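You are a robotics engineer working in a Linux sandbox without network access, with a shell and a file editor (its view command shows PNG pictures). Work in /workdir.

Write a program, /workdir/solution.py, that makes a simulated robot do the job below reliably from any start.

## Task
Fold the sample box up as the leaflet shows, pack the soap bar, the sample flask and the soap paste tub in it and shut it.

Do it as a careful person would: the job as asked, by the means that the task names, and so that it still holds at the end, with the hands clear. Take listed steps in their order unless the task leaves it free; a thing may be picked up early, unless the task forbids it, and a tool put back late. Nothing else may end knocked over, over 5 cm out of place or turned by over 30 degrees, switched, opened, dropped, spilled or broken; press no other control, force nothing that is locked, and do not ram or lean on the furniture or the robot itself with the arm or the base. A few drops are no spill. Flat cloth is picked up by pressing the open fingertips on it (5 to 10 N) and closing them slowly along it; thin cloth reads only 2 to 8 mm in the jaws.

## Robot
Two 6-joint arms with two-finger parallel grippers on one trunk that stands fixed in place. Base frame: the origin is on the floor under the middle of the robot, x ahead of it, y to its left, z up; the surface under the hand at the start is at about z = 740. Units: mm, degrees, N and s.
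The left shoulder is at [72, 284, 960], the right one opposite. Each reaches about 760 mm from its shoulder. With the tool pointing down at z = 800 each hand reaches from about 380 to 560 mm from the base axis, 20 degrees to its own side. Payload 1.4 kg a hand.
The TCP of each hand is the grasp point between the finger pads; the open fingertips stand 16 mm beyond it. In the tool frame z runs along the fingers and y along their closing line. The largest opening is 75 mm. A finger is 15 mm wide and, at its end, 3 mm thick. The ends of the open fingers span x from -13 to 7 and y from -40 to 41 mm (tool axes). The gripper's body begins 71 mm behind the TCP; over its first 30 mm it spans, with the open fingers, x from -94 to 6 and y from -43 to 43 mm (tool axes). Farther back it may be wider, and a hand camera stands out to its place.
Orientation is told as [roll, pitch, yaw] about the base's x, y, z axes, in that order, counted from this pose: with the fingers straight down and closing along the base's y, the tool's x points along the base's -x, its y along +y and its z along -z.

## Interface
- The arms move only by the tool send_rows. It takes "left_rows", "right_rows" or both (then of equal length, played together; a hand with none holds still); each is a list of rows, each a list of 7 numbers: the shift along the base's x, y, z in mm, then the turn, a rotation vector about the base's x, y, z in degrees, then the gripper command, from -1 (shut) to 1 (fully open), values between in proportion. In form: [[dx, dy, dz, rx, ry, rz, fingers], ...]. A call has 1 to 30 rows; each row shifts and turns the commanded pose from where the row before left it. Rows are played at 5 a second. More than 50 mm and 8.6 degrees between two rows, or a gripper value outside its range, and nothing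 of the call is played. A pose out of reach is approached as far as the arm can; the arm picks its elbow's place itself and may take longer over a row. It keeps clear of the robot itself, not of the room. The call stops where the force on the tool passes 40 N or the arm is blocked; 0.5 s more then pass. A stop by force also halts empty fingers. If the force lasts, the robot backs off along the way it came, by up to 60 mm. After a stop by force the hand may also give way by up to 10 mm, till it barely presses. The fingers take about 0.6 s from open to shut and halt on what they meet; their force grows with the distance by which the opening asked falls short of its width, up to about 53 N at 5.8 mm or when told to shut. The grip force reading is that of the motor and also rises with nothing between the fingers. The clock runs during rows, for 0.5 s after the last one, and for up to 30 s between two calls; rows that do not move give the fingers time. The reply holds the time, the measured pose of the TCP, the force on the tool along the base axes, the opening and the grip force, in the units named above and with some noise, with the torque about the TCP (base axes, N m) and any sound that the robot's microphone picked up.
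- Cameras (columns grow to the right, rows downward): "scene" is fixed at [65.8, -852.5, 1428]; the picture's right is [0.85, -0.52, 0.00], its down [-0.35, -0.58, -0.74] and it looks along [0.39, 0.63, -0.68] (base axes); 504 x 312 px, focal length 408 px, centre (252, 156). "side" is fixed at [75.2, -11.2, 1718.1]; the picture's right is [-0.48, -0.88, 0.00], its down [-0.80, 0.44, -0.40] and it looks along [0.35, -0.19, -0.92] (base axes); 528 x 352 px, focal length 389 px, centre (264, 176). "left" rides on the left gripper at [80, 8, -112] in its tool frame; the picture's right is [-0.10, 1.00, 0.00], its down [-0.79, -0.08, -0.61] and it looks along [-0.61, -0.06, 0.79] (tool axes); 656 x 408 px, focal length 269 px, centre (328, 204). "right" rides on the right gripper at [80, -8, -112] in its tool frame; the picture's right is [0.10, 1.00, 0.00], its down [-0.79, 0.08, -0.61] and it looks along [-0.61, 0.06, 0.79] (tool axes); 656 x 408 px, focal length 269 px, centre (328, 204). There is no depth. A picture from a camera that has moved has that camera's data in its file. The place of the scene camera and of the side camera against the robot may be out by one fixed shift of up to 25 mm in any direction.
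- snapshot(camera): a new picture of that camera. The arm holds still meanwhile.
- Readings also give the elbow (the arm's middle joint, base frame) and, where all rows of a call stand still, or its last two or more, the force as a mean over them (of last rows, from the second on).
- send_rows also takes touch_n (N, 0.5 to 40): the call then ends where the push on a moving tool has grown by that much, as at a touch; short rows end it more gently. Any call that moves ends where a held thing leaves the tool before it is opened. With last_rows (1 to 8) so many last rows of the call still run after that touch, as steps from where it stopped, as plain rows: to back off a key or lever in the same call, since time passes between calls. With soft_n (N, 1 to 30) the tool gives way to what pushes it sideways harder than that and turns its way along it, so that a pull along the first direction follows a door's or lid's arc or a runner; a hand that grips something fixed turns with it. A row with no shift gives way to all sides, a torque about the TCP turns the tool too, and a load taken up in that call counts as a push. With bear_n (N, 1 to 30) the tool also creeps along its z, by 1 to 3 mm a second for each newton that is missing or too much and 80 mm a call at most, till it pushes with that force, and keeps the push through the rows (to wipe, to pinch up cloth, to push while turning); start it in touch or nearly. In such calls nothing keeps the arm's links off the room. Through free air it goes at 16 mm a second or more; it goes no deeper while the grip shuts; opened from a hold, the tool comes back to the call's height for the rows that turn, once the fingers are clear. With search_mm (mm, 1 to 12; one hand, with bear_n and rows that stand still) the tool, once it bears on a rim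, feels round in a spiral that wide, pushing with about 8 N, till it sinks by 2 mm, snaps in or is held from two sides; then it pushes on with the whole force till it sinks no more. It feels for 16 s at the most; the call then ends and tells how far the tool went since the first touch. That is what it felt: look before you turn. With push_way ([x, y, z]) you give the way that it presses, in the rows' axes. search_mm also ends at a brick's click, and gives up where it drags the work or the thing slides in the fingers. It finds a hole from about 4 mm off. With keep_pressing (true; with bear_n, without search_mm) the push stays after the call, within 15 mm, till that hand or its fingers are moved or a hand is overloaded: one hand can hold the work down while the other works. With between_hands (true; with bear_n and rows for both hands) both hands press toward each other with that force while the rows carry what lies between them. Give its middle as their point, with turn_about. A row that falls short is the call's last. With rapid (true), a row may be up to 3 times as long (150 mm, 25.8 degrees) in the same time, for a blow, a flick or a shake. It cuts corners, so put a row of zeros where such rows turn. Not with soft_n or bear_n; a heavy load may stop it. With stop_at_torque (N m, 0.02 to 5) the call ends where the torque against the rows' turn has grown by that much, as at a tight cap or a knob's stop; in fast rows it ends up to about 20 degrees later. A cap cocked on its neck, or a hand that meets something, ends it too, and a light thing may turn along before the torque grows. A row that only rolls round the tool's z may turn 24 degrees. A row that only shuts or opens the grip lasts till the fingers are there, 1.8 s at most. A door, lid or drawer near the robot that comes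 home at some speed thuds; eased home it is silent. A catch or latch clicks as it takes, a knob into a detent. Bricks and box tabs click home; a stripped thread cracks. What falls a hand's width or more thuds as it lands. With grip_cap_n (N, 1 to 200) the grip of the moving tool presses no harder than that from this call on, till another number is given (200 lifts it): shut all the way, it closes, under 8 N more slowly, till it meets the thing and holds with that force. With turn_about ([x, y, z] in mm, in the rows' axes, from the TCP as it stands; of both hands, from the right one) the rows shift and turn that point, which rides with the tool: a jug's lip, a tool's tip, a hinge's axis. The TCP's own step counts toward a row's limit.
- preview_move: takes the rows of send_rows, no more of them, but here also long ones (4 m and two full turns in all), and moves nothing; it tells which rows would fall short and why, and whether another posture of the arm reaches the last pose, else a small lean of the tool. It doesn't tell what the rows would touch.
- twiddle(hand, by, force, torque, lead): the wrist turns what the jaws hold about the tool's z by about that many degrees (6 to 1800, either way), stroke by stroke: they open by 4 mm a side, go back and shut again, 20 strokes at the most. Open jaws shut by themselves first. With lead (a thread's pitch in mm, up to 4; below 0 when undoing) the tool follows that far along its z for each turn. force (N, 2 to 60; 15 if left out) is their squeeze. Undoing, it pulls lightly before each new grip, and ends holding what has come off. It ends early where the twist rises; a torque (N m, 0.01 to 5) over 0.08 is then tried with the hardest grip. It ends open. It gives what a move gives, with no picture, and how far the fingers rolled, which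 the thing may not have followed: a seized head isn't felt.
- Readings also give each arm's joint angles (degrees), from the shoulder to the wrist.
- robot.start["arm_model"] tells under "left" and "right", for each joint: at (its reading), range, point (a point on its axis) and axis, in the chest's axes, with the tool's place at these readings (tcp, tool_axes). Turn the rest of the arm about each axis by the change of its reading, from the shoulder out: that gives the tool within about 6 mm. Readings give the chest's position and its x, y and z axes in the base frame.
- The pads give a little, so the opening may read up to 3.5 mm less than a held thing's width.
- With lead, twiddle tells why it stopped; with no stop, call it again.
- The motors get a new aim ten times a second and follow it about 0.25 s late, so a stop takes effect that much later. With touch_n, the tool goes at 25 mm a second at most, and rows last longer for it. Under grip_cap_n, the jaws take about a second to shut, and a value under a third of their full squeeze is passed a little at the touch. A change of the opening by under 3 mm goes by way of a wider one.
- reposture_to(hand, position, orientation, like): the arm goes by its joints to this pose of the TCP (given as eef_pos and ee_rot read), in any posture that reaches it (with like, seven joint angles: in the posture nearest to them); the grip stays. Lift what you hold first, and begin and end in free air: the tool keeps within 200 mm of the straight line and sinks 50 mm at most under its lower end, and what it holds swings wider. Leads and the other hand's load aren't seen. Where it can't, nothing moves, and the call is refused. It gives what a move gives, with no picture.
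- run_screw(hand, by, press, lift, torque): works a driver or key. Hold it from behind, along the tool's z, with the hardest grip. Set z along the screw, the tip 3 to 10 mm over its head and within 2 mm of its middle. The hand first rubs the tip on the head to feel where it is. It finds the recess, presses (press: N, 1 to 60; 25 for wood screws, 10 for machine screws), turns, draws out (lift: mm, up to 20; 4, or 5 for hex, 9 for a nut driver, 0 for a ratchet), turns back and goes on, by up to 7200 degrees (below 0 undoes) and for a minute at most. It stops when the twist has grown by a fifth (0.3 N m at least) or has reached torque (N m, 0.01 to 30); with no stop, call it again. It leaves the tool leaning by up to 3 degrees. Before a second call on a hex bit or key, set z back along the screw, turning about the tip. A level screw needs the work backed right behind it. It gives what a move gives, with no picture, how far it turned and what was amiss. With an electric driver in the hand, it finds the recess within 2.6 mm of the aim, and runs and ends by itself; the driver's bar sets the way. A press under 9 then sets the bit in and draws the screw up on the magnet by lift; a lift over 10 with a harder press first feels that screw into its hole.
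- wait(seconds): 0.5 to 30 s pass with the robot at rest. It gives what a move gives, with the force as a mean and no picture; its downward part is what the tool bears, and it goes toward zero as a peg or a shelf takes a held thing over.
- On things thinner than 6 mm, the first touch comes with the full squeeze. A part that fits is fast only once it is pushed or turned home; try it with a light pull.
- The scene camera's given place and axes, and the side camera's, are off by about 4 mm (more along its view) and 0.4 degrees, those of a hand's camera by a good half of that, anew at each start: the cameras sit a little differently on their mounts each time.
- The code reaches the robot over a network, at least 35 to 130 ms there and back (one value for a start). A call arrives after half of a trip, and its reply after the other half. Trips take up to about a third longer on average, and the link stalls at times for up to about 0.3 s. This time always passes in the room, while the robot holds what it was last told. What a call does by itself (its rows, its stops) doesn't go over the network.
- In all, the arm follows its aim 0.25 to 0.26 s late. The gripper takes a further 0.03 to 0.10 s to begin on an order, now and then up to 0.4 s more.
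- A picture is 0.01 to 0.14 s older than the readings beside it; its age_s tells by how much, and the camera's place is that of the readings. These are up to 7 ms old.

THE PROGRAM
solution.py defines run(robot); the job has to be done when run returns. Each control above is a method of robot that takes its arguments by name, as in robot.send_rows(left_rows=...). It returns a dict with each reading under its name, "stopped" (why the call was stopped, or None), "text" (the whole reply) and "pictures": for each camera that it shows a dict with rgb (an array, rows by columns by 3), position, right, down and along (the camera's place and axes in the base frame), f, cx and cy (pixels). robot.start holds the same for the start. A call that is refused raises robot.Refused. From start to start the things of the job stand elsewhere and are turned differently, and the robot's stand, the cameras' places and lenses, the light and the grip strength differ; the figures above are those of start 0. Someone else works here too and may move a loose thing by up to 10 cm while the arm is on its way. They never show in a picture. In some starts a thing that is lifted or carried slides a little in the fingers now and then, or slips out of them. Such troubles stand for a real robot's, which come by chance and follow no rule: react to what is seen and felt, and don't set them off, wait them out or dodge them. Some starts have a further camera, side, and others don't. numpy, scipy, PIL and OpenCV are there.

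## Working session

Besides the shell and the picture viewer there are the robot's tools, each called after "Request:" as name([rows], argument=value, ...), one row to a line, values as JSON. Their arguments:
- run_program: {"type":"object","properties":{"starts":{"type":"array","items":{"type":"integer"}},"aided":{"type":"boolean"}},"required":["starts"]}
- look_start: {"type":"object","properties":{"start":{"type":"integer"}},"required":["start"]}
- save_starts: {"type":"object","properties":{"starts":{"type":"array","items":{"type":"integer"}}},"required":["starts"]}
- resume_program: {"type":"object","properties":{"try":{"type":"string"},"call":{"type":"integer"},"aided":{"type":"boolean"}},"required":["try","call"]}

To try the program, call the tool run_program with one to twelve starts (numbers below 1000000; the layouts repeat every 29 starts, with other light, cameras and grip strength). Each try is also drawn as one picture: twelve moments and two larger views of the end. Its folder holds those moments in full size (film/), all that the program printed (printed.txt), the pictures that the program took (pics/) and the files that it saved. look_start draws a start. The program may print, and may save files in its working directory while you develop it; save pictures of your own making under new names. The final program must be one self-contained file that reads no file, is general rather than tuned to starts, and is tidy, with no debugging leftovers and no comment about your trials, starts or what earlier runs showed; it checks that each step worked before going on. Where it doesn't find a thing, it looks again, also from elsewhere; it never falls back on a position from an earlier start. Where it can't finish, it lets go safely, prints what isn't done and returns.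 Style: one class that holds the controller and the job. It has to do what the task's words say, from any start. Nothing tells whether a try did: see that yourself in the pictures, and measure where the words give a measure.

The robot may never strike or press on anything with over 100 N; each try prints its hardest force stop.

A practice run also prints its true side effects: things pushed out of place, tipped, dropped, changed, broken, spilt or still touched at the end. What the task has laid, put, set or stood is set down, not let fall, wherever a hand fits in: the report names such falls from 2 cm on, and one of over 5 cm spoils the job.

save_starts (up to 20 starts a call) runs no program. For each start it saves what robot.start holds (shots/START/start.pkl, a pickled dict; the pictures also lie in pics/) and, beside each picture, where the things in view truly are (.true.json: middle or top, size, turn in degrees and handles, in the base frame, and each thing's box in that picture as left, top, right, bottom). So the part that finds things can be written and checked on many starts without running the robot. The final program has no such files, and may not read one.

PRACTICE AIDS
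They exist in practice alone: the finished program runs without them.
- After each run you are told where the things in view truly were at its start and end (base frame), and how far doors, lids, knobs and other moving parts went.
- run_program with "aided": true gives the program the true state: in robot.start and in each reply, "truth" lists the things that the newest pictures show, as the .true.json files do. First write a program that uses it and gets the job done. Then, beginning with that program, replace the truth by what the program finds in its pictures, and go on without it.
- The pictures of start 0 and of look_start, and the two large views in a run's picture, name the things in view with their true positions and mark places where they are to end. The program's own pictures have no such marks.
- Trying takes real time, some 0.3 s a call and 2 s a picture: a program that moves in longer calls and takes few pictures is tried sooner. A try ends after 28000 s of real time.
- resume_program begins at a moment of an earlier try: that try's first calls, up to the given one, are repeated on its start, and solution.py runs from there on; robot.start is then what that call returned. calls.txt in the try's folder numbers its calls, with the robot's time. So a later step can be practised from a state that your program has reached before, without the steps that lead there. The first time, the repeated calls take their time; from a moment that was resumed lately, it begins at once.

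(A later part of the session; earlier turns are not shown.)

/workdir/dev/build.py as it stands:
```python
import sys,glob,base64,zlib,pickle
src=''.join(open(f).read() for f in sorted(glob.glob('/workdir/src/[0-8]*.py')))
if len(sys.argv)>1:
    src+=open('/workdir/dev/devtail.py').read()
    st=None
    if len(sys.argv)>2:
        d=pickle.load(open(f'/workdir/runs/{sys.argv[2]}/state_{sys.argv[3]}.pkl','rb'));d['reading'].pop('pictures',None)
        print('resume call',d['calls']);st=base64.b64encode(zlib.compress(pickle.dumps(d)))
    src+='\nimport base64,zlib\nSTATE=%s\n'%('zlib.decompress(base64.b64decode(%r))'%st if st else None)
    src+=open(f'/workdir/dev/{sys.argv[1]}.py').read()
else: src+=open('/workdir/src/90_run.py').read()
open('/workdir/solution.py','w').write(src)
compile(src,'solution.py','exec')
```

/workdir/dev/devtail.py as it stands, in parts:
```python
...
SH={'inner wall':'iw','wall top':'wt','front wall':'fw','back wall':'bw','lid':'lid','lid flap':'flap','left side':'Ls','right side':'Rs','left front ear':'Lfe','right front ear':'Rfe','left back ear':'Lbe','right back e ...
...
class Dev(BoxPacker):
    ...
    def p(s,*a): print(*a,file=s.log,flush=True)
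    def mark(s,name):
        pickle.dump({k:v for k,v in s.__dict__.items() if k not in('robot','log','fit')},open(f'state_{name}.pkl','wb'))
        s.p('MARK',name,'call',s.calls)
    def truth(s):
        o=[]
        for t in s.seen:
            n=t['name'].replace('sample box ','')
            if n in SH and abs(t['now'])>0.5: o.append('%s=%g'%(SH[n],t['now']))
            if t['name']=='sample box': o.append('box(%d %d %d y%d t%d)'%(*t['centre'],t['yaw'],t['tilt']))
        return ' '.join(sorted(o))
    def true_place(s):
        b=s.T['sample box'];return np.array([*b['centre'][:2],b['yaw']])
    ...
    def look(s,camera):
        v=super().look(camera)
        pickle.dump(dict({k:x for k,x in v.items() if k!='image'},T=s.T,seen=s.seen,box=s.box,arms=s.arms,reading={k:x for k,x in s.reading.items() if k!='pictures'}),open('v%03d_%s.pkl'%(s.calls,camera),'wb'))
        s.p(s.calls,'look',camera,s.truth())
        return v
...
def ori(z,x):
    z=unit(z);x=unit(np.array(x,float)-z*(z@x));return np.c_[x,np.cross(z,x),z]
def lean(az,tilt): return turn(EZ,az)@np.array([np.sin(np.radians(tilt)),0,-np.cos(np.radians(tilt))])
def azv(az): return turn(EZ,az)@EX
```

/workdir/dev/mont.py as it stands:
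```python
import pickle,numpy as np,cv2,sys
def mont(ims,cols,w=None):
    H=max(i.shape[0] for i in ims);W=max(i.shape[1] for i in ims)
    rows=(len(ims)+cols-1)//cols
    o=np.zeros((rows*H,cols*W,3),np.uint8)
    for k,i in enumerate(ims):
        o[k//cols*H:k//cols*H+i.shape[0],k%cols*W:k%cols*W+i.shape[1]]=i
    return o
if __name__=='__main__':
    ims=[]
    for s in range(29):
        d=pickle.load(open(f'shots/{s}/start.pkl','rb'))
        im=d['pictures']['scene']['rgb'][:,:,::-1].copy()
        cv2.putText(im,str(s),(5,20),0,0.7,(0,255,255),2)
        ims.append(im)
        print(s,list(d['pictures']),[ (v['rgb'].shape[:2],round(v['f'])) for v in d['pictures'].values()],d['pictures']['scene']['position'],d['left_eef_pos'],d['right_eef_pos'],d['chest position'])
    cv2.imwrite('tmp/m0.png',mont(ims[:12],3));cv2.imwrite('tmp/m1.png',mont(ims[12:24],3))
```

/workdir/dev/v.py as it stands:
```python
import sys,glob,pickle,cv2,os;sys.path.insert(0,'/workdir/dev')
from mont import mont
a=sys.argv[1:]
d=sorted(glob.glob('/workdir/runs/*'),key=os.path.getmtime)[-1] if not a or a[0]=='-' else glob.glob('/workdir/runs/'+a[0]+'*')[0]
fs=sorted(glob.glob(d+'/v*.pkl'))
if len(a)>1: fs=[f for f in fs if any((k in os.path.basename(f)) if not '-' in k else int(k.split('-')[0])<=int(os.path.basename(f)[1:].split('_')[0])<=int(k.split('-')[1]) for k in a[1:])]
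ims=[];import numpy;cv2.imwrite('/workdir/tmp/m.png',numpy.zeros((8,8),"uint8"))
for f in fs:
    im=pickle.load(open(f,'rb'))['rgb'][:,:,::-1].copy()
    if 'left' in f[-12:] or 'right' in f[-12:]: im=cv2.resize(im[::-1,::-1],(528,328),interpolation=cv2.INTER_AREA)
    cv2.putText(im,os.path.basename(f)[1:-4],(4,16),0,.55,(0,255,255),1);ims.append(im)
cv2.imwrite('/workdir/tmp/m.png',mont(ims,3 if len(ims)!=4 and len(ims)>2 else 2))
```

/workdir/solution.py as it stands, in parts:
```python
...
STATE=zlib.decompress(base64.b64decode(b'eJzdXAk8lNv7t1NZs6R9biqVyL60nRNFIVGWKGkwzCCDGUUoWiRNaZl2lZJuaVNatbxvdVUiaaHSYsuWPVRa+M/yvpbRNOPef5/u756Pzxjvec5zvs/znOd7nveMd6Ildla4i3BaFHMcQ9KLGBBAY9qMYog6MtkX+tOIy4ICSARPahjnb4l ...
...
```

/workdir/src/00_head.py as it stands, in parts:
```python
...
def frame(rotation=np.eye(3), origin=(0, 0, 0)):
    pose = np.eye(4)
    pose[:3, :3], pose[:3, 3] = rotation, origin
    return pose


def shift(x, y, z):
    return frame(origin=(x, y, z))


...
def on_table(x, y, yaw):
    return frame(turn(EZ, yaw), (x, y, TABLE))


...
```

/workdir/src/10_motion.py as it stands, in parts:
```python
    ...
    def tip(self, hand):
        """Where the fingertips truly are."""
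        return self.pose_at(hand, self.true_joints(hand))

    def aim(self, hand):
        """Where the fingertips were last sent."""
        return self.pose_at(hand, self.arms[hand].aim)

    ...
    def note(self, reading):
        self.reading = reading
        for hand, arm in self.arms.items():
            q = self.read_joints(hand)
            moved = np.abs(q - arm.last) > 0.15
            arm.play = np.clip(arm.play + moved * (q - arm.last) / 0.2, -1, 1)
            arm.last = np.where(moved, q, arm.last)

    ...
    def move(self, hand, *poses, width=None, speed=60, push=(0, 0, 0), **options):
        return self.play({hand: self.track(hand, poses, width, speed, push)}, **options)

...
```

```bash
cd /workdir && cat >> dev/devtail.py <<'EOF'
def ang(c,n): return c.T[{v:k for k,v in SH.items()}[n]]['now']
EOF
cat > dev/e7.py <<'EOF'
def run(robot):
    c=Dev(robot,STATE)
    P=lambda p,R:c.box@frame(R,p);W=lambda f:c.box[:3,:3]@np.array(f,float)
    c.move('left',c.aim('left'),push=(0,0,-22))
    V=-62;w=30
    def Q(p,tilt):
        RR=ori(lean(0,tilt),azv(-90))
        return P(p,RR)@shift(0,np.sign(RR[0,1])*w/2,0)
    def arc(a,r): return (-91.5-r*np.cos(np.radians(a)),V,r*np.sin(np.radians(a)))
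    c.move('right',Q((-165,V,20),10))
    for tilt,side,sp in ((10,6,20),(10,8,20),(10,8,40),(15,10,20)):
        c.box=on_table(*c.true_place())
        c.move('right',Q((-150,V,20),tilt),width=w)
        c.move('right',Q((-146,V,6),tilt),speed=20)
        c.move('right',Q((-144,V,0),tilt),push=(0,0,-2),speed=20)
        c.move('right',Q((-139,V,0),tilt),push=W((side/2,0,-1)),speed=10)
        c.move('right',Q((-139,V,0),tilt),push=W((side,0,-1)),speed=10)
        c.move('right',*[Q(arc(a,48),tilt) for a in (10,20,30)],speed=sp,push=W([side*.9,0,0]))
        c.look('right')
        if ang(c,'Ls')>12: break
    else: return
    c.mark('b')
    def waits(*ts):
        for i in ts: c.note(c.robot.wait(seconds=i));c.p(c.truth())
    c.move('right',Q((-115,V,20),25),speed=20)
    c.move('right',Q((-150,V,10),25),speed=20)
    waits(1,5)
    if ang(c,'Ls')<12: return
    c.move('right',Q((-150,V,4),25),speed=20)
    for u,z in ((-125,6),(-104,25),(-96,30),(-88,30)):
        c.move('right',Q((u,V,z),25),speed=20)
    c.move('right',Q((-140,V,15),25),speed=40)
    waits(1,5)
    for u in (-88,-80,-70):
        c.move('right',Q((u,V,30),30),speed=20)
    c.move('right',Q((-130,V,25),30),speed=40)
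    waits(1,5)
    c.move('right',Q((-70,V,30),30),speed=20)
    waits(1,10)
    c.move('right',Q((-130,V,25),30),speed=40)
    waits(1,5)
    c.move('right',Q((-70,V,30),30),Q((-58,V,20),30),speed=20)
    c.look('right')
    c.move('right',Q((-70,V,30),30),Q((-125,V,30),30),speed=40)
    waits(1,5,30,30)
    c.look('right');c.look('scene')
    c.mark('c')
EOF
python3 dev/build.py e7 011_start5 a
```

```text
resume call 34
```

Request:
resume_program(try="011_start5", call=34, aided=true)

```text
start 5: the program ran to its end; ended at 91 s after 30 calls; force stops 0; side effects: sample box is still touched; picture: runs/015_start5/film.png
truly, at the start (base frame, mm): sample box middle [457.0, -90.0, 741.0], turned 2.0 degrees; soap bar middle [541.0, -378.0, 751.0], turned -41.0 degrees; sample box inside top [457.0, -88.0, 743.0], turned 2.0 degrees; sample flask middle [384.0, -492.0, 750.0], turned 165.0 degrees; soap paste tub middle [654.0, -486.0, 750.0], turned -129.0 degrees; sample box left back ear middle [337.0, 11.0, 741.0], turned to 0.0 degrees (shut 90.0, open 0.0); sample box left side middle [341.0, -95.0, 741.0], turned to 0.0 degrees (shut 90.0, open 0.0); sample box left lid wing middle [343.0, 116.0, 741.0], turned to 0.0 degrees (shut 90.0, open 0.0); sample box left front ear middle [345.0, -202.0, 741.0], turned to -0.0 degrees (shut 90.0, open 0.0); sample box back wall middle [453.0, 16.0, 741.0], turned to -0.0 degrees (shut 90.0, open 0.0); sample box lid middle [449.0, 117.0, 741.0], turned to 0.0 degrees (shut 90.0, open 0.0); sample box inner wall middle [463.0, -252.0, 741.0], turned to 0.0 degrees (shut 90.0, open 0.0); sample box wall top middle [462.0, -224.0, 741.0], turned to -0.0 degrees (shut 90.0, open 0.0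); sample box front wall middle [461.0, -196.0, 741.0], turned to -0.0 degrees (shut 90.0, open 0.0); sample box lid flap middle [445.0, 213.0, 741.0], turned to 0.0 degrees (shut 90.0, open 0.0); sample box right back ear middle [569.0, 20.0, 741.0], turned to 0.0 degrees (shut 90.0, open 0.0)
truly, at the end (base frame, mm): sample box middle [472.0, -88.0, 741.0], turned 8.0 degrees; soap bar middle [541.0, -378.0, 751.0], turned -41.0 degrees; sample box inside top [472.0, -86.0, 743.0], turned 8.0 degrees; sample flask middle [384.0, -492.0, 750.0], turned 165.0 degrees; soap paste tub middle [654.0, -486.0, 750.0], turned -129.0 degrees; sample box back wall middle [456.0, 18.0, 741.0], turned to 0.1 degrees (shut 90.0, open 0.0); sample box left side middle [357.0, -105.0, 741.0], turned to 0.0 degrees (shut 90.0, open 0.0); sample box left front ear middle [373.0, -211.0, 742.0], turned to 0.0 degrees (shut 90.0, open 0.0); sample box right side middle [587.0, -71.0, 742.0], turned to 0.2 degrees (shut 90.0, open 0.0); sample box right back ear middle [571.0, 34.0, 742.0], turned to 0.1 degrees (shut 90.0, open 0.0); sample box front wall middle [488.0, -193.0, 742.0], turned to 0.1 degrees (shut 90.0, open 0.0); sample box left back ear middle [342.0, 0.0, 742.0], turned to 0.3 degrees (shut 90.0, open 0.0); sample box wall top middle [492.0, -220.0, 742.0], turned to -0.0 degrees (shut 90.0, open 0.0); sample box lid middle [442.0, 117.0, 742.0], turned to -0.0 degrees (shut 90.0, open 0.0); sample box inner wall middle [496.0, -247.0, 742.0], turned to -0.0 degrees (shut 90.0, open 0.0); sample box right front ear middle [603.0, -177.0, 742.0], turned to -0.0 degrees (shut 90.0, open 0.0)
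truly, parts that move: sample box left back ear turns from 90 (shut) to 0 (open) degrees: 0 at the start, 0 to 0.3 on the way, 0.3 at the end; sample box left side turns from 90 (shut) to 0 (open) degrees: 0 at the start, 0 to 1.2 on the way, 0 at the end; sample box left lid wing turns from 90 (shut) to 0 (open) degrees: 0 at the start, 0 to 0 on the way, 0 at the end; sample box left front ear turns from 90 (shut) to 0 (open) degrees: -0 at the start, -0 to -0 on the way, 0 at the end; sample box back wall turns from 90 (shut) to 0 (open) degrees: -0 at the start, -0 to 0.1 on the way, 0.1 at the end; sample box lid turns from 90 (shut) to 0 (open) degrees: 0 at the start, -0.1 to 0 on the way, -0 at the end; sample box inner wall turns from 90 (shut) to 0 (open) degrees: 0 at the start, 0 to 0 on the way, -0 at the end; sample box wall top turns from 90 (shut) to 0 (open) degrees: -0 at the start, -0 to -0 on the way, -0 at the end
```

```bash
cd /workdir && dev/l | sed 's/box(457 -90 741 y2 t0)//' | cut -c1-150
```

```text
/workdir/runs/015_start5
35 60.9 L aim[10 40  4] e[-0.5  1.1 -0.4] F[ 0 -1 16] w0  
36 62.3 R aim[-150  -62   23] e[7.7 1.6 1.2] F[ 0  0 -3] w0  
37 63.2 R aim[-135  -62   23] e[ 2.5 -0.5 -2. ] F[-3 -1  1] w30  
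38 64.6 R aim[-131  -62    9] e[ 1.6  0.5 -1.2] F[-3 -1  2] w30  
39 65.6 R aim[-129  -62    3] e[ 0.8  2.1 -0.6] F[-3 -2  6] w30  
40 66.7 R aim[-124  -62    3] e[ 3.   3.4 -0.1] F[-6 -2  3] w30  
41 67.7 R aim[-124  -62    3] e[ 4.5  3.4 -0. ] F[-7  0  1] w30  box(458 -90 741 y2 t0)
42 69.6 R aim[-118  -62   27] e[40.2 17.3 12. ] F[ 0  0 -2] w30  Ls=1.1 box(458 -90 741 y3 t0)
43 look right Ls=1.1 box(458 -90 741 y3 t0)
44 70.8 R aim[-135  -62   23] e[ 5.6  2.4 -1.4] F[ 2  1 -1] w30  Ls=1.1 box(458 -90 741 y3 t0)
45 72.2 R aim[-131  -62    9] e[ 0.  -1.2 -1.5] F[-3 -1  2] w30  Ls=1.1 box(458 -90 741 y3 t0)
46 73.2 R aim[-129  -62    3] e[-4.  -1.9 -0.7] F[-5 -2  6] w30  Ls=1.1 box(458 -90 741 y3 t0)
47 74.4 R aim[-124  -62    3] e[ 3.2  1.7 -0. ] F[-7 -1  2] w30  box(459 -90 741 y3 t0)
48 75.2 R aim[-124  -62    3] e[5.1 2.1 0.1] F[-9 -2  2] w30  box(460 -90 741 y3 t0)
49 77.2 R aim[-118  -62   27] e[54.9 20.3 18.7] F[ 0  0 -3] w30  box(463 -89 741 y5 t0)
50 look right box(463 -89 741 y5 t0)
51 77.9 R aim[-135  -62   23] e[36.1  7.6 12.3] F[ 2  0 -1] w30  box(463 -89 741 y5 t0)
52 79.3 R aim[-131  -62    9] e[ 2.3 -3.3 -2.6] F[-2  0  2] w30  box(463 -89 741 y5 t0)
53 80.3 R aim[-129  -62    3] e[-0.2 -3.8 -0.6] F[-4 -3  6] w30  box(463 -89 741 y5 t0)
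54 81.4 R aim[-124  -62    3] e[3.8 1.1 0. ] F[-7 -1  3] w30  box(464 -89 741 y5 t0)
55 82.2 R aim[-124  -62    3] e[6.  1.5 0.2] F[-10  -3   4] w30  box(465 -89 741 y5 t0)
56 83.5 R aim[-118  -62   27] e[54.6 20.  20.6] F[-1  0 -3] w30  Ls=1.2 box(466 -89 741 y6 t0)
57 look right Ls=1.2 box(466 -89 741 y6 t0)
58 84.5 R aim[-136  -62   24] e[-1.6 -0.2 -4.5] F[ 3  1 -3] w30  Ls=1.2 box(466 -89 741 y6 t0)
59 85.9 R aim[-132  -62   10] e[-3.2 -3.4 -3.4] F[-3  0  2] w30  Ls=1.2 box(466 -89 741 y6 t0)
60 86.8 R aim[-130  -62    4] e[-3.8 -2.8 -0.4] F[-6 -1  8] w30  Ls=1.2 box(466 -89 741 y6 t0)
61 88.2 R aim[-125  -62    4] e[ 5.1 -0.3  1. ] F[-7 -1  2] w30  box(468 -88 741 y7 t0)
62 89.0 R aim[-125  -62    4] e[35.   8.  11.9] F[-2 -1  0] w30  box(472 -88 741 y8 t0)
63 90.9 R aim[-119  -62   28] e[66.7 19.8 32.6] F[ 0  0 -3] w30  box(472 -88 741 y8 t0)
64 look right box(472 -88 741 y8 t0)
```

```bash
cd /workdir && cat > dev/e7.py <<'EOF'
def run(robot):
    c=Dev(robot,STATE)
    P=lambda p,R:c.box@frame(R,p);W=lambda f:c.box[:3,:3]@np.array(f,float)
    V=-55;w=0
    def Q(p,tilt):
        RR=ori(lean(0,tilt),azv(-90))
        return P(p,RR)@shift(0,np.sign(RR[0,1])*w/2,0)
    c.move('right',Q((-160,V,20),10),Q((-200,V-40,40),10))
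    c.move('left',c.aim('left'),push=(0,0,-6))
    c.move('left',shift(-50,0,0)@c.aim('left'),push=(-2,0,-6),speed=30)
    c.move('left',shift(0,0,-1)@c.tip('left'),push=(0,0,-18))
    c.look('right')
    c.box=on_table(*c.true_place())
    c.move('right',Q((-155,V,20),25))
    c.move('right',Q((-152,V,-12),25),speed=30)
    c.look('right')
    c.move('right',Q((-130,V,-12),25),speed=30)
    for u,z in ((-128,-5),(-126,2),(-124,8),(-120,14),(-112,18)): c.move('right',Q((u,V,z),25),speed=20)
    c.look('right')
    if ang(c,'Ls')<12: return
    c.mark('b')
    def waits(*ts):
        for i in ts: c.note(c.robot.wait(seconds=i));c.p(c.truth())
    for u,z in ((-104,25),(-96,30),(-88,30)):
        c.move('right',Q((u,V,z),25),speed=20)
    c.move('right',Q((-140,V,8),25),speed=40)
    waits(1,5)
    c.move('right',Q((-115,V,10),25),speed=40)
    for u in (-88,-80,-70):
        c.move('right',Q((u,V,30),25),speed=20)
    c.move('right',Q((-135,V,15),25),speed=40)
    waits(1,5)
    c.move('right',Q((-70,V,30),25),speed=20)
    waits(1,10)
    c.move('right',Q((-135,V,15),25),speed=40)
    waits(1,5)
    c.move('right',Q((-70,V,30),25),Q((-55,V,15),25),speed=20)
    c.look('right')
    c.move('right',Q((-70,V,30),25),Q((-125,V,30),25),speed=40)
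    waits(1,5,30,30)
    c.look('right');c.look('scene')
    c.mark('c')
EOF
python3 dev/build.py e7 011_start5 a
```

```text
resume call 34
```

Request:
resume_program(try="011_start5", call=34, aided=true)

```text
start 5: the program ran to its end; ended at 76 s after 15 calls; force stops 0; side effects: sample box is still touched; picture: runs/016_start5/film.png
truly, at the start (base frame, mm): sample box middle [457.0, -90.0, 741.0], turned 2.0 degrees; soap bar middle [541.0, -378.0, 751.0], turned -41.0 degrees; sample box inside top [457.0, -88.0, 743.0], turned 2.0 degrees; sample flask middle [384.0, -492.0, 750.0], turned 165.0 degrees; soap paste tub middle [654.0, -486.0, 750.0], turned -129.0 degrees; sample box left back ear middle [337.0, 11.0, 741.0], turned to 0.0 degrees (shut 90.0, open 0.0); sample box left side middle [341.0, -95.0, 741.0], turned to 0.0 degrees (shut 90.0, open 0.0); sample box left lid wing middle [343.0, 116.0, 741.0], turned to 0.0 degrees (shut 90.0, open 0.0); sample box left front ear middle [345.0, -202.0, 741.0], turned to -0.0 degrees (shut 90.0, open 0.0); sample box back wall middle [453.0, 16.0, 741.0], turned to -0.0 degrees (shut 90.0, open 0.0); sample box lid middle [449.0, 117.0, 741.0], turned to 0.0 degrees (shut 90.0, open 0.0); sample box inner wall middle [463.0, -252.0, 741.0], turned to 0.0 degrees (shut 90.0, open 0.0); sample box wall top middle [462.0, -224.0, 741.0], turned to -0.0 degrees (shut 90.0, open 0.0); sample box front wall middle [461.0, -196.0, 741.0], turned to -0.0 degrees (shut 90.0, open 0.0); sample box lid flap middle [445.0, 213.0, 741.0], turned to 0.0 degrees (shut 90.0, open 0.0); sample box right back ear middle [569.0, 20.0, 741.0], turned to 0.0 degrees (shut 90.0,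 open 0.0)
truly, at the end (base frame, mm): sample box middle [428.0, -88.0, 741.0], turned 2.0 degrees; soap bar middle [541.0, -378.0, 751.0], turned -41.0 degrees; sample box inside top [428.0, -87.0, 743.0], turned 2.0 degrees; sample flask middle [384.0, -492.0, 750.0], turned 165.0 degrees; soap paste tub middle [654.0, -486.0, 750.0], turned -129.0 degrees; sample box left side middle [312.0, -93.0, 742.0], turned to 1.3 degrees (shut 90.0, open 0.0); sample box back wall middle [424.0, 18.0, 741.0], turned to 0.1 degrees (shut 90.0, open 0.0); sample box left front ear middle [316.0, -200.0, 742.0], turned to -0.0 degrees (shut 90.0, open 0.0); sample box right side middle [544.0, -84.0, 742.0], turned to 0.1 degrees (shut 90.0, open 0.0); sample box right back ear middle [540.0, 22.0, 741.0], turned to 0.1 degrees (shut 90.0, open 0.0); sample box left back ear middle [308.0, 13.0, 742.0], turned to 0.1 degrees (shut 90.0, open 0.0); sample box front wall middle [432.0, -195.0, 742.0], turned to 0.0 degrees (shut 90.0, open 0.0); sample box wall top middle [433.0, -223.0, 742.0], turned to 0.0 degrees (shut 90.0, open 0.0); sample box lid middle [420.0, 119.0, 741.0], turned to -0.1 degrees (shut 90.0, open 0.0); sample box inner wall middle [434.0, -250.0, 742.0], turned to 0.0 degrees (shut 90.0, open 0.0); sample box right lid wing middle [526.0, 126.0, 742.0], turned to 0.0 degrees (shut 90.0, open 0.0)
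truly, parts that move: sample box left back ear turns from 90 (shut) to 0 (open) degrees: 0 at the start, 0 to 0.1 on the way, 0.1 at the end; sample box left side turns from 90 (shut) to 0 (open) degrees: 0 at the start, 0 to 1.6 on the way, 1.3 at the end; sample box left lid wing turns from 90 (shut) to 0 (open) degrees: 0 at the start, 0 to 0 on the way, 0 at the end; sample box left front ear turns from 90 (shut) to 0 (open) degrees: -0 at the start, -0 to -0 on the way, -0 at the end; sample box back wall turns from 90 (shut) to 0 (open) degrees: -0 at the start, -0 to 0.1 on the way, 0.1 at the end; sample box lid turns from 90 (shut) to 0 (open) degrees: 0 at the start, -0.1 to 0 on the way, -0.1 at the end; sample box inner wall turns from 90 (shut) to 0 (open) degrees: 0 at the start, 0 to 0 on the way, 0 at the end; sample box wall top turns from 90 (shut) to 0 (open) degrees: -0 at the start, -0 to -0 on the way, 0 at the end
```

```bash
cd /workdir && dev/l | sed 's/box(457 -90 741 y2 t0)//' | cut -c1-150; python3 dev/v.py -
```

```text
/workdir/runs/016_start5
35 62.4 R aim[-200  -95   40] e[ 0.3 -0.5  0. ] F[ 1  3 -1] w0  
36 63.1 L aim[10 40  4] e[0.9 0.1 1.6] F[-3  2 11] w0  
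37 65.5 L aim[-40  42   4] e[12.   1.   1.5] F[ 5 -2  4] w0  box(428 -88 741 y2 t0)
38 66.4 L aim[-28  43   4] e[-0.9  3.6 -2.6] F[-2 -1 20] w0  box(428 -88 741 y2 t0)
39 look right box(428 -88 741 y2 t0)
40 68.0 R aim[-155  -55   20] e[-5.7 -5.  -4.7] F[1 0 1] w0  box(428 -88 741 y2 t0)
41 69.8 R aim[-152  -55  -12] e[-1.6 -4.2 -2. ] F[0 0 2] w0  box(428 -88 741 y2 t0)
42 look right box(428 -88 741 y2 t0)
43 71.2 R aim[-130  -55  -12] e[-8.2  1.  -2.8] F[-7  0  8] w0  box(428 -88 741 y2 t0)
44 72.2 R aim[-128  -55   -5] e[-10.7  -0.5  -7. ] F[-2  0 -4] w0  box(428 -88 741 y2 t0)
45 73.1 R aim[-126  -55    2] e[-12.9  -1.   -8.2] F[-3  1 -4] w0  box(428 -88 741 y2 t0)
46 74.1 R aim[-124  -55    8] e[-14.6  -1.4  -8.6] F[-3  0 -4] w0  Ls=1.6 box(428 -88 741 y2 t0)
47 75.1 R aim[-120  -55   14] e[-2.7  3.5 -0.6] F[ 0  0 -1] w0  Ls=1.3 box(428 -88 741 y2 t0)
48 76.2 R aim[-112  -55   18] e[-1.   4.1 -1. ] F[ 0  0 -2] w0  Ls=1.3 box(428 -88 741 y2 t0)
49 look right Ls=1.3 box(428 -88 741 y2 t0)
```

View /workdir/tmp/m.png

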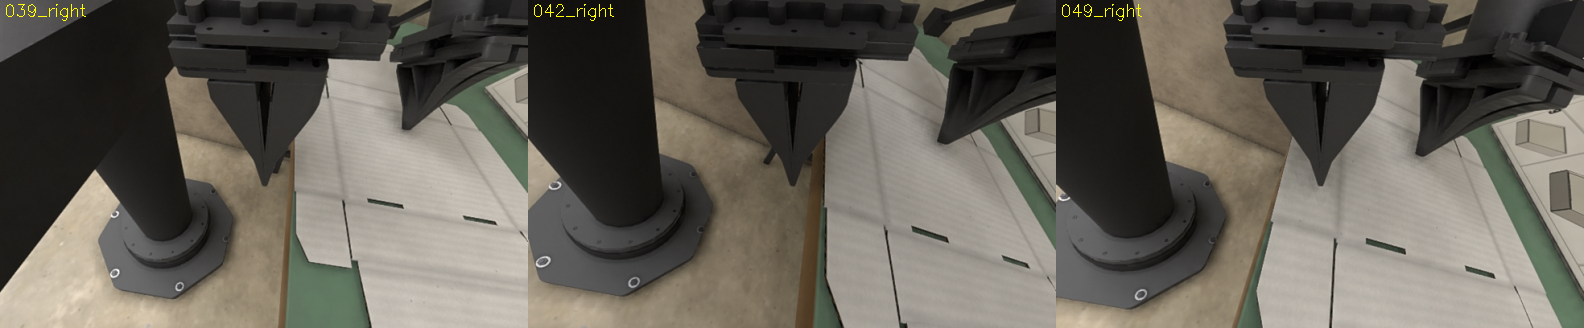

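```bash
cd /workdir && sed -i "s/shift(-50,0,0)@c.aim('left')/shift(-85,0,0)@c.aim('left')/" dev/e7.py && python3 - <<'EOF'
s=open('/workdir/dev/e7.py').read()
s=s.replace("""    c.move('left',shift(0,0,-1)@c.tip('left'),push=(0,0,-18))
    c.look('right')
    c.box=on_table(*c.true_place())
""","""    c.move('left',shift(0,0,20)@c.tip('left'))
    c.box=on_table(*c.true_place());RL=ori(lean(-100,35),azv(80))
    c.move('left',P((20,55,12),RL));c.move('left',P((20,55,4),RL));c.move('left',P((20,55,4),RL),push=(0,0,-20))
""")
open('/workdir/dev/e7.py','w').write(s)
EOF
python3 dev/build.py e7 011_start5 a
```

```text
resume call 34
```

Request:
resume_program(try="011_start5", call=34, aided=true)

```text
start 5: the program ran to its end; ended at 81 s after 17 calls; force stops 0; side effects: sample box is still touched; sample box left side is still touched; picture: runs/017_start5/film.png
truly, at the start (base frame, mm): sample box middle [457.0, -90.0, 741.0], turned 2.0 degrees; soap bar middle [541.0, -378.0, 751.0], turned -41.0 degrees; sample box inside top [457.0, -88.0, 743.0], turned 2.0 degrees; sample flask middle [384.0, -492.0, 750.0], turned 165.0 degrees; soap paste tub middle [654.0, -486.0, 750.0], turned -129.0 degrees; sample box left back ear middle [337.0, 11.0, 741.0], turned to 0.0 degrees (shut 90.0, open 0.0); sample box left side middle [341.0, -95.0, 741.0], turned to 0.0 degrees (shut 90.0, open 0.0); sample box left lid wing middle [343.0, 116.0, 741.0], turned to 0.0 degrees (shut 90.0, open 0.0); sample box left front ear middle [345.0, -202.0, 741.0], turned to -0.0 degrees (shut 90.0, open 0.0); sample box back wall middle [453.0, 16.0, 741.0], turned to -0.0 degrees (shut 90.0, open 0.0); sample box lid middle [449.0, 117.0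, 741.0], turned to 0.0 degrees (shut 90.0, open 0.0); sample box inner wall middle [463.0, -252.0, 741.0], turned to 0.0 degrees (shut 90.0, open 0.0); sample box wall top middle [462.0, -224.0, 741.0], turned to -0.0 degrees (shut 90.0, open 0.0); sample box front wall middle [461.0, -196.0, 741.0], turned to -0.0 degrees (shut 90.0, open 0.0); sample box lid flap middle [445.0, 213.0, 741.0], turned to 0.0 degrees (shut 90.0, open 0.0); sample box right back ear middle [569.0, 20.0, 741.0], turned to 0.0 degrees (shut 90.0, open 0.0)
truly, at the end (base frame, mm): sample box middle [402.0, -91.0, 748.0], turned 4.0 degrees; soap bar middle [541.0, -378.0, 751.0], turned -41.0 degrees; sample box inside top [402.0, -89.0, 749.0], turned 4.0 degrees; sample flask middle [384.0, -492.0, 750.0], turned 165.0 degrees; soap paste tub middle [654.0, -486.0, 750.0], turned -129.0 degrees; sample box back wall middle [394.0, 15.0, 741.0], turned to 4.7 degrees (shut 90.0, open 0.0); sample box left front ear middle [294.0, -206.0, 761.0], turned to 0.0 degrees (shut 90.0, open 0.0); sample box left side middle [286.0, -99.0, 752.0], turned to 8.6 degrees (shut 90.0, open 0.0); sample box right back ear middle [510.0, 23.0, 742.0], turned to 4.4 degrees (shut 90.0, open 0.0); sample box right side middle [518.0, -83.0, 748.0], turned to 0.0 degrees (shut 90.0, open 0.0); sample box lid middle [387.0, 116.0, 742.0], turned to -0.0 degrees (shut 90.0, open 0.0); sample box left back ear middle [279.0, 6.0, 745.0], turned to 3.9 degrees (shut 90.0, open 0.0); sample box front wall middle [410.0, -197.0, 757.0], turned to 0.0 degrees (shut 90.0, open 0.0); sample box wall top middle [412.0, -224.0, 759.0], turned to 0.0 degrees (shut 90.0, open 0.0); sample box right lid wing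 middle [492.0, 126.0, 742.0], turned to 0.2 degrees (shut 90.0, open 0.0); sample box inner wall middle [414.0, -252.0, 761.0], turned to 0.0 degrees (shut 90.0, open 0.0)
truly, parts that move: sample box left back ear turns from 90 (shut) to 0 (open) degrees: 0 at the start, 0 to 3.9 on the way, 3.9 at the end; sample box left side turns from 90 (shut) to 0 (open) degrees: 0 at the start, -0.1 to 8.6 on the way, 8.6 at the end; sample box left lid wing turns from 90 (shut) to 0 (open) degrees: 0 at the start, 0 to 0 on the way, 0 at the end; sample box left front ear turns from 90 (shut) to 0 (open) degrees: -0 at the start, -0 to -0 on the way, 0 at the end; sample box back wall turns from 90 (shut) to 0 (open) degrees: -0 at the start, -0 to 4.7 on the way, 4.7 at the end; sample box lid turns from 90 (shut) to 0 (open) degrees: 0 at the start, -0.1 to 0 on the way, -0 at the end; sample box inner wall turns from 90 (shut) to 0 (open) degrees: 0 at the start, 0 to 0 on the way, 0 at the end; sample box wall top turns from 90 (shut) to 0 (open) degrees: -0 at the start, -0 to -0 on the way, 0 at the end
```

```bash
cd /workdir && dev/l | sed 's/box(457 -90 741 y2 t0)//' | cut -c1-150; python3 dev/v.py -
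```

```text
/workdir/runs/017_start5
35 62.4 R aim[-200  -95   40] e[ 0.3 -0.5  0. ] F[ 1  3 -1] w0  
36 63.1 L aim[10 40  4] e[0.9 0.1 1.6] F[-3  2 11] w0  
37 66.7 L aim[-75  43   4] e[11.5  1.1  1.8] F[ 5 -2  4] w0  box(399 -89 741 y2 t0)
38 67.8 L aim[-64  44  26] e[ 1.7  1.7 -3.4] F[ 0 -1 -3] w0  box(397 -88 741 y2 t0)
39 69.2 L aim[20 55 12] e[ 7.9 -1.1  0.6] F[-4  2  1] w0  box(397 -88 741 y2 t0)
40 70.0 L aim[20 55  4] e[0.2 1.9 2.9] F[-2  2  4] w0  box(397 -88 741 y2 t0)
41 70.7 L aim[20 55  4] e[-0.2  2.8  1.2] F[ 0 -1 12] w0  box(397 -88 741 y2 t0)
42 72.3 R aim[-155  -55   20] e[ 2.5 -5.9 -0.1] F[2 0 3] w0  box(397 -88 741 y2 t0)
43 74.0 R aim[-149  -61   -5] e[0. 0. 0.] F[ 0 -1  4] w0  right hand out of reach, approached as far as the arm can: row 6 (row 6: the arm would meet 
44 look right box(397 -88 741 y2 t0)
45 75.4 R aim[-130  -55  -12] e[-5.1 -5.3 -7. ] F[-4 -1  3] w0  box(397 -88 741 y2 t0)
46 76.4 R aim[-128  -55   -5] e[-7.7 -6.  -8.4] F[-1  1 -4] w0  Ls=5.5 Rbe=0.6 box(397 -88 742 y2 t1) bw=0.7
47 77.3 R aim[-126  -55    2] e[-10.4  -5.8  -8.8] F[-2  0 -4] w0  Lbe=0.8 Ls=6.4 Rbe=1.3 box(397 -88 743 y2 t1) bw=1.4
48 78.3 R aim[-124  -55    8] e[-12.1  -6.4 -10.5] F[-3 -1 -6] w0  Lbe=1.7 Ls=7.1 Rbe=2.1 box(398 -88 745 y2 t2) bw=2.3
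49 79.4 R aim[-120  -55   14] e[-14.3  -8.7 -11.2] F[-3  0 -6] w0  Lbe=3 Ls=8.6 Rbe=3.6 box(399 -89 747 y3 t4) bw=3.8
50 80.5 R aim[-112  -55   18] e[-18.2 -13.7 -12.7] F[-3 -1 -6] w0  Lbe=3.9 Ls=8.6 Rbe=4.4 box(402 -91 748 y4 t5) bw=4.7
51 look right Lbe=3.9 Ls=8.6 Rbe=4.4 box(402 -91 748 y4 t5) bw=4.7
```

View /workdir/tmp/m.png

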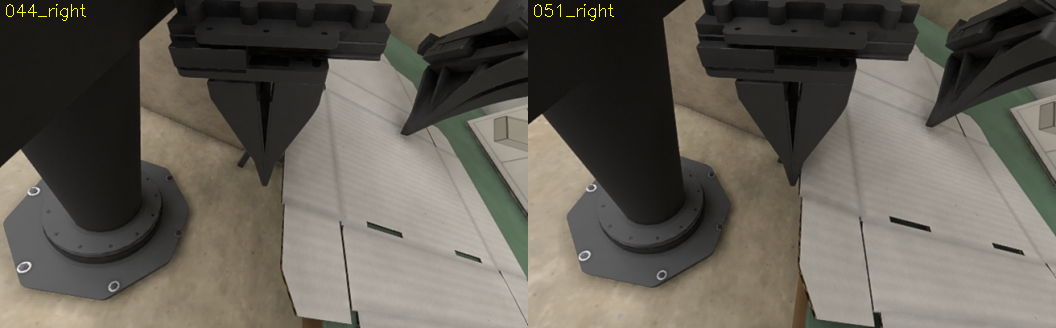

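```bash
cd /workdir && python3 - <<'EOF'
s=open('/workdir/dev/e7.py').read()
s=s.replace("(20,55,","(25,-25,").replace("push=(0,0,-20)","push=(0,0,-28)").replace("V=-55","V=-45").replace("lean(-100,35),azv(80)","lean(-90,38),azv(90)").replace("shift(-85","shift(-75")
s=s.replace("for u,z in ((-128,-5),(-126,2),(-124,8),(-120,14),(-112,18)): c.move('right',Q((u,V,z),25),speed=20)","for u,z,f in ((-130,-5,3),(-128,2,5),(-126,8,6),(-122,14,6),(-114,18,6)): c.move('right',Q((u,V,z),25),speed=20,push=(f*.8,0,f))")
s=s.replace("""        c.move('right',Q((u,V,z),25),speed=20)""","""        c.move('right',Q((u,V,z),25),speed=20,push=(5,0,2))""")
s=s.replace("""        c.move('right',Q((u,V,30),25),speed=20)""","""        c.move('right',Q((u,V,35),25),speed=20,push=(5,0,0))""")
s=s.replace("""25),speed=20)
    waits(1,10)""","""25),speed=20,push=(5,0,0))
    waits(1,10)""").replace("Q((-55,V,15),25),speed=20","Q((-55,V,15),25),speed=20,push=(3,0,-4)")
open('/workdir/dev/e7.py','w').write(s)
EOF
python3 dev/build.py e7 011_start5 a
```

```text
resume call 34
```

Request:
resume_program(try="011_start5", call=34, aided=true)

```text
start 5: the program ran to its end; ended at 211 s after 45 calls; force stops 0; side effects: sample box is still touched; picture: runs/018_start5/film.png
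truly, at the start (base frame, mm): sample box middle [457.0, -90.0, 741.0], turned 2.0 degrees; soap bar middle [541.0, -378.0, 751.0], turned -41.0 degrees; sample box inside top [457.0, -88.0, 743.0], turned 2.0 degrees; sample flask middle [384.0, -492.0, 750.0], turned 165.0 degrees; soap paste tub middle [654.0, -486.0, 750.0], turned -129.0 degrees; sample box left back ear middle [337.0, 11.0, 741.0], turned to 0.0 degrees (shut 90.0, open 0.0); sample box left side middle [341.0, -95.0, 741.0], turned to 0.0 degrees (shut 90.0, open 0.0); sample box left lid wing middle [343.0, 116.0, 741.0], turned to 0.0 degrees (shut 90.0, open 0.0); sample box left front ear middle [345.0, -202.0, 741.0], turned to -0.0 degrees (shut 90.0, open 0.0); sample box back wall middle [453.0, 16.0, 741.0], turned to -0.0 degrees (shut 90.0, open 0.0); sample box lid middle [449.0, 117.0, 741.0], turned to 0.0 degrees (shut 90.0, open 0.0); sample box inner wall middle [463.0, -252.0, 741.0], turned to 0.0 degrees (shut 90.0, open 0.0); sample box wall top middle [462.0, -224.0, 741.0], turned to -0.0 degrees (shut 90.0, open 0.0); sample box front wall middle [461.0, -196.0, 741.0], turned to -0.0 degrees (shut 90.0, open 0.0); sample box lid flap middle [445.0, 213.0, 741.0], turned to 0.0 degrees (shut 90.0, open 0.0); sample box right back ear middle [569.0, 20.0, 741.0], turned to 0.0 degrees (shut 90.0, open 0.0)
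truly, at the end (base frame, mm): sample box middle [435.0, -83.0, 741.0], turned 3.0 degrees; soap bar middle [541.0, -378.0, 751.0], turned -41.0 degrees; sample box inside top [435.0, -81.0, 743.0], turned 3.0 degrees; sample flask middle [384.0, -492.0, 750.0], turned 165.0 degrees; soap paste tub middle [654.0, -486.0, 750.0], turned -129.0 degrees; sample box left side middle [327.0, -89.0, 760.0], turned to 47.0 degrees (shut 90.0, open 0.0); sample box left front ear middle [334.0, -196.0, 759.0], turned to 0.0 degrees (shut 90.0, open 0.0); sample box front wall middle [441.0, -189.0, 742.0], turned to 0.1 degrees (shut 90.0, open 0.0); sample box right side middle [551.0, -76.0, 742.0], turned to 1.2 degrees (shut 90.0, open 0.0); sample box back wall middle [429.0, 24.0, 741.0], turned to 0.0 degrees (shut 90.0, open 0.0); sample box wall top middle [443.0, -216.0, 742.0], turned to 0.0 degrees (shut 90.0, open 0.0); sample box right front ear middle [557.0, -183.0, 742.0], turned to 0.2 degrees (shut 90.0, open 0.0); sample box right back ear middle [544.0, 30.0, 742.0], turned to 0.1 degrees (shut 90.0, open 0.0); sample box inner wall middle [445.0, -244.0, 742.0], turned to -0.0 degrees (shut 90.0, open 0.0); sample box left back ear middle [321.0, 16.0, 759.0], turned to 0.1 degrees (shut 90.0, open 0.0); sample box lid middle [422.0, 124.0, 741.0], turned to -0.0 degrees (shut 90.0, open 0.0)
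truly, parts that move: sample box left back ear turns from 90 (shut) to 0 (open) degrees: 0 at the start, 0 to 0.1 on the way, 0.1 at the end; sample box left side turns from 90 (shut) to 0 (open) degrees: 0 at the start, -0.1 to 82.4 on the way, 47 at the end; sample box left lid wing turns from 90 (shut) to 0 (open) degrees: 0 at the start, 0 to 0 on the way, 0 at the end; sample box left front ear turns from 90 (shut) to 0 (open) degrees: -0 at the start, -0 to -0 on the way, 0 at the end; sample box back wall turns from 90 (shut) to 0 (open) degrees: -0 at the start, -0 to 0.8 on the way, 0 at the end; sample box lid turns from 90 (shut) to 0 (open) degrees: 0 at the start, -0.2 to 0.1 on the way, -0 at the end; sample box inner wall turns from 90 (shut) to 0 (open) degrees: 0 at the start, 0 to 0 on the way, -0 at the end; sample box wall top turns from 90 (shut) to 0 (open) degrees: -0 at the start, -0 to -0 on the way, 0 at the end
```

```bash
cd /workdir && dev/l | sed 's/box(457 -90 741 y2 t0)//' | cut -c1-150; python3 dev/v.py -
```

```text
/workdir/runs/018_start5
35 62.4 R aim[-200  -85   40] e[ 0.1  0.5 -0.2] F[ 1  4 -1] w0  
36 63.1 L aim[10 40  4] e[0.9 0.1 1.6] F[-3  2 11] w0  
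37 66.3 L aim[-65  42   4] e[11.4  0.7  1.7] F[ 6 -1  4] w0  box(406 -89 741 y2 t0)
38 67.4 L aim[-54  43  26] e[ 1.5  2.  -4.4] F[-1 -1 -3] w0  box(405 -88 741 y2 t0)
39 69.2 L aim[ 25 -25  12] e[ 4.3 -1.4  0.3] F[-5  3  2] w0  box(405 -88 741 y2 t0)
40 69.9 L aim[ 25 -25   4] e[1.  0.9 2.7] F[-4  3  4] w0  box(405 -88 741 y2 t0)
41 70.9 L aim[ 25 -25   4] e[0.3 1.8 1.7] F[ 0 -1  9] w0  box(405 -88 741 y2 t0)
42 72.5 R aim[-155  -45   20] e[-4.  -3.3 -3. ] F[ 1 -1  2] w0  box(405 -88 741 y2 t0)
43 74.2 R aim[-152  -45  -12] e[-0.5 -3.8 -2.5] F[0 1 3] w0  box(405 -88 741 y2 t0)
44 look right box(405 -88 741 y2 t0)
45 75.6 R aim[-130  -45  -12] e[-5.4  0.1 -4. ] F[-6 -2  4] w0  the right wrist leant on something, up to 6 N box(405 -88 741 y2 t0)
46 76.6 R aim[-130  -45   -5] e[-2.2 -1.1 -1.9] F[-4  0 -6] w0  Ls=10.6 box(407 -88 742 y2 t0)
47 77.5 R aim[-128  -45    2] e[ 0.1 -0.2 -0.2] F[-5 -1 -6] w0  Ls=14.8 Rs=1.5 box(411 -88 744 y2 t1)
48 78.5 R aim[-126  -45    8] e[4.7 1.6 2.1] F[-5 -1 -6] w0  Ls=18.3 Rs=2.8 box(416 -87 746 y2 t3) bw=0.7
49 79.5 R aim[-122  -45   14] e[5.3 0.8 3.5] F[-5 -2 -7] w0  Ls=26 Rs=3.2 box(418 -87 747 y2 t3) bw=0.8
50 80.6 R aim[-114  -45   18] e[6.7 1.3 4.7] F[-5  0 -6] w0  Ls=32.6 Rs=3.2 box(425 -86 747 y2 t3) bw=0.7
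51 look right Ls=32.6 Rs=3.2 box(425 -86 747 y2 t3) bw=0.7
MARK b call 51
52 82.0 R aim[-104  -45   25] e[ 3.9 -1.9  0.7] F[-7  0 -4] w0  Ls=35.2 Rs=3.4 box(429 -86 747 y3 t3) bw=0.8
53 83.2 R aim[-96 -45  30] e[ 6.3 -2.   1.9] F[-5 -1 -4] w0  Ls=48.4 Rs=2.9 box(432 -85 746 y3 t3) bw=0.6
54 84.3 R aim[-88 -45  30] e[ 8.1 -0.5  4.1] F[-7 -2  0] w0  Ls=57.6 Rs=1.9 box(436 -83 745 y3 t2)
55 86.5 R aim[-140  -45    8] e[-0.3 -3.1 -2.4] F[1 0 2] w0  Ls=26.5 Rs=1.3 box(435 -82 741 y3 t0)
Ls=26.4 Rs=1.3 box(435 -82 741 y3 t0)
Ls=26.4 Rs=1.3 box(435 -82 741 y3 t0)
58 94.9 R aim[-115  -45   10] e[ 1.7  1.9 -0.3] F[-2 -2  1] w0  Ls=26.4 Rs=1.3 box(435 -82 741 y3 t0)
59 97.5 R aim[-88 -45  35] e[8.1 4.1 1.8] F[-4  1 -4] w0  Ls=64.3 Rs=1.3 box(435 -82 741 y3 t0)
60 98.7 R aim[-80 -45  35] e[8.8 3.8 4.4] F[-8 -2  1] w0  Ls=74.2 Rs=1.3 box(435 -82 741 y3 t0)
61 99.8 R aim[-70 -45  35] e[4.  2.7 1.9] F[-7 -2  1] w0  Ls=80.6 Rs=1.3 box(435 -82 741 y3 t0)
62 102.2 R aim[-135  -45   15] e[-1.2  0.  -0.1] F[ 2  2 -3] w0  Ls=38.5 Rs=1.3 box(435 -82 741 y3 t0)
Ls=38.5 Rs=1.3 box(435 -82 741 y3 t0)
Ls=38.5 Rs=1.3 box(435 -82 741 y3 t0)
65 113.2 R aim[-70 -45  30] e[4.7 6.  3.2] F[-8 -1  2] w0  Ls=80.1 Rs=1.3 box(435 -82 741 y3 t0)
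Ls=80.3 Rs=1.3 box(435 -82 741 y3 t0)
Ls=82.4 Rs=1.3 box(436 -82 741 y4 t0)
68 127.6 R aim[-135  -45   15] e[-1.6  1.3  0. ] F[ 1  2 -3] w0  Ls=47.1 Rs=1.3 box(436 -82 741 y4 t0)
Ls=47.1 Rs=1.3 box(436 -82 741 y4 t0)
Ls=47.1 Rs=1.3 box(436 -82 741 y4 t0)
71 139.7 R aim[-55 -45  15] e[-6.   0.6 -7. ] F[-5 -1  4] w0  Ls=81.2 Rs=1.2 box(436 -82 741 y4 t0)
72 look right Ls=81.2 Rs=1.2 box(436 -82 741 y4 t0)
73 142.3 R aim[-125  -45   30] e[-0.8  0.7  0.1] F[ 2  2 -1] w0  Ls=47.1 Rs=1.2 box(436 -82 741 y4 t0)
Ls=47.1 Rs=1.2 box(435 -82 741 y4 t0)
Ls=47 Rs=1.2 box(435 -82 741 y4 t0)
Ls=47 Rs=1.2 box(435 -83 741 y3 t0)
Ls=47 Rs=1.2 box(435 -83 741 y3 t0)
78 look right Ls=47 Rs=1.2 box(435 -83 741 y3 t0)
79 look scene Ls=47 Rs=1.2 box(435 -83 741 y3 t0)
MARK c call 79
```

View /workdir/tmp/m.png

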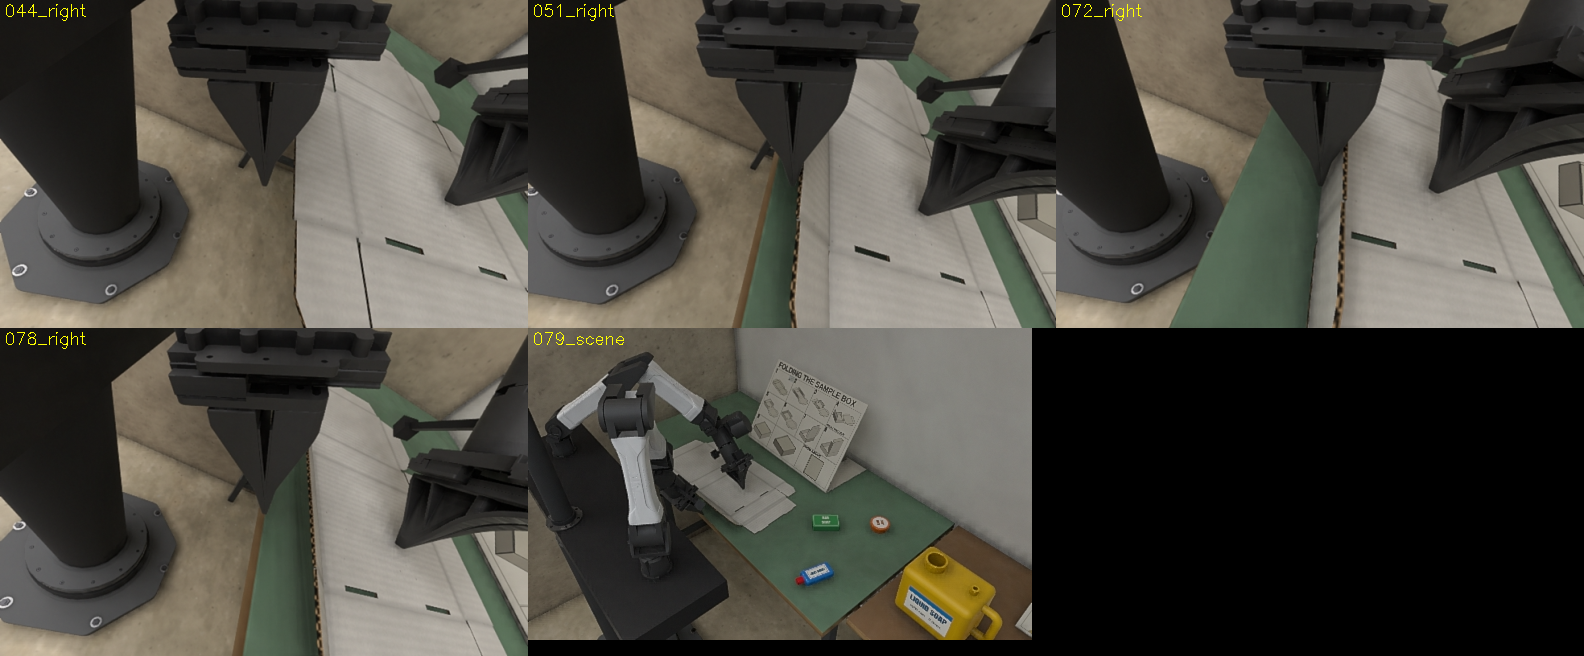

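```bash
cd /workdir && cat > dev/e8.py <<'EOF'
def run(robot):
    c=Dev(robot,STATE)
    P=lambda p,R:c.box@frame(R,p);W=lambda f:c.box[:3,:3]@np.array(f,float)
    V=-45
    c.box=on_table(*c.true_place())
    def Q(p,tilt=40): return P(p,ori(lean(0,tilt),azv(-90)))
    def arc(a,r=38): return Q((-91.5-r*np.cos(np.radians(a))-3*np.sin(np.radians(a)),V,2+r*np.sin(np.radians(a))-3*np.cos(np.radians(a))))
    def waits(*ts):
        for i in ts: c.note(c.robot.wait(seconds=i));c.p('  wait',i,c.reading['left_ft_force'],c.reading['right_ft_force'],c.truth())
    def go(a,f=4): c.move('right',arc(a),speed=30,push=W([f*np.sin(np.radians(a)),0,f*np.cos(np.radians(a))]))
    def back(a): c.move('right',*[arc(b) for b in range(a,40,-15)],speed=60)
    go(50,0)
    for a in (70,90): go(a)
    waits(30);back(90)
    for a in (70,90): go(a)
    waits(30,30);back(90)
    for a in (70,90,105,120): go(a)
    back(120)
    for a in (70,90,105,120): go(a)
    waits(10);back(120)
    for a in (80,105,120,135,150): go(a)
    c.look('right')
    back(150)
    for a in (80,105,130,150,165,180): go(a)
    c.look('right')
    back(180)
    for a in (80,105,130,150,165,180): go(a)
    waits(10)
    back(180)
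    waits(10)
    c.look('right')
    c.mark('d')
EOF
python3 dev/build.py e8 018_start5 c
```

```text
resume call 79
```

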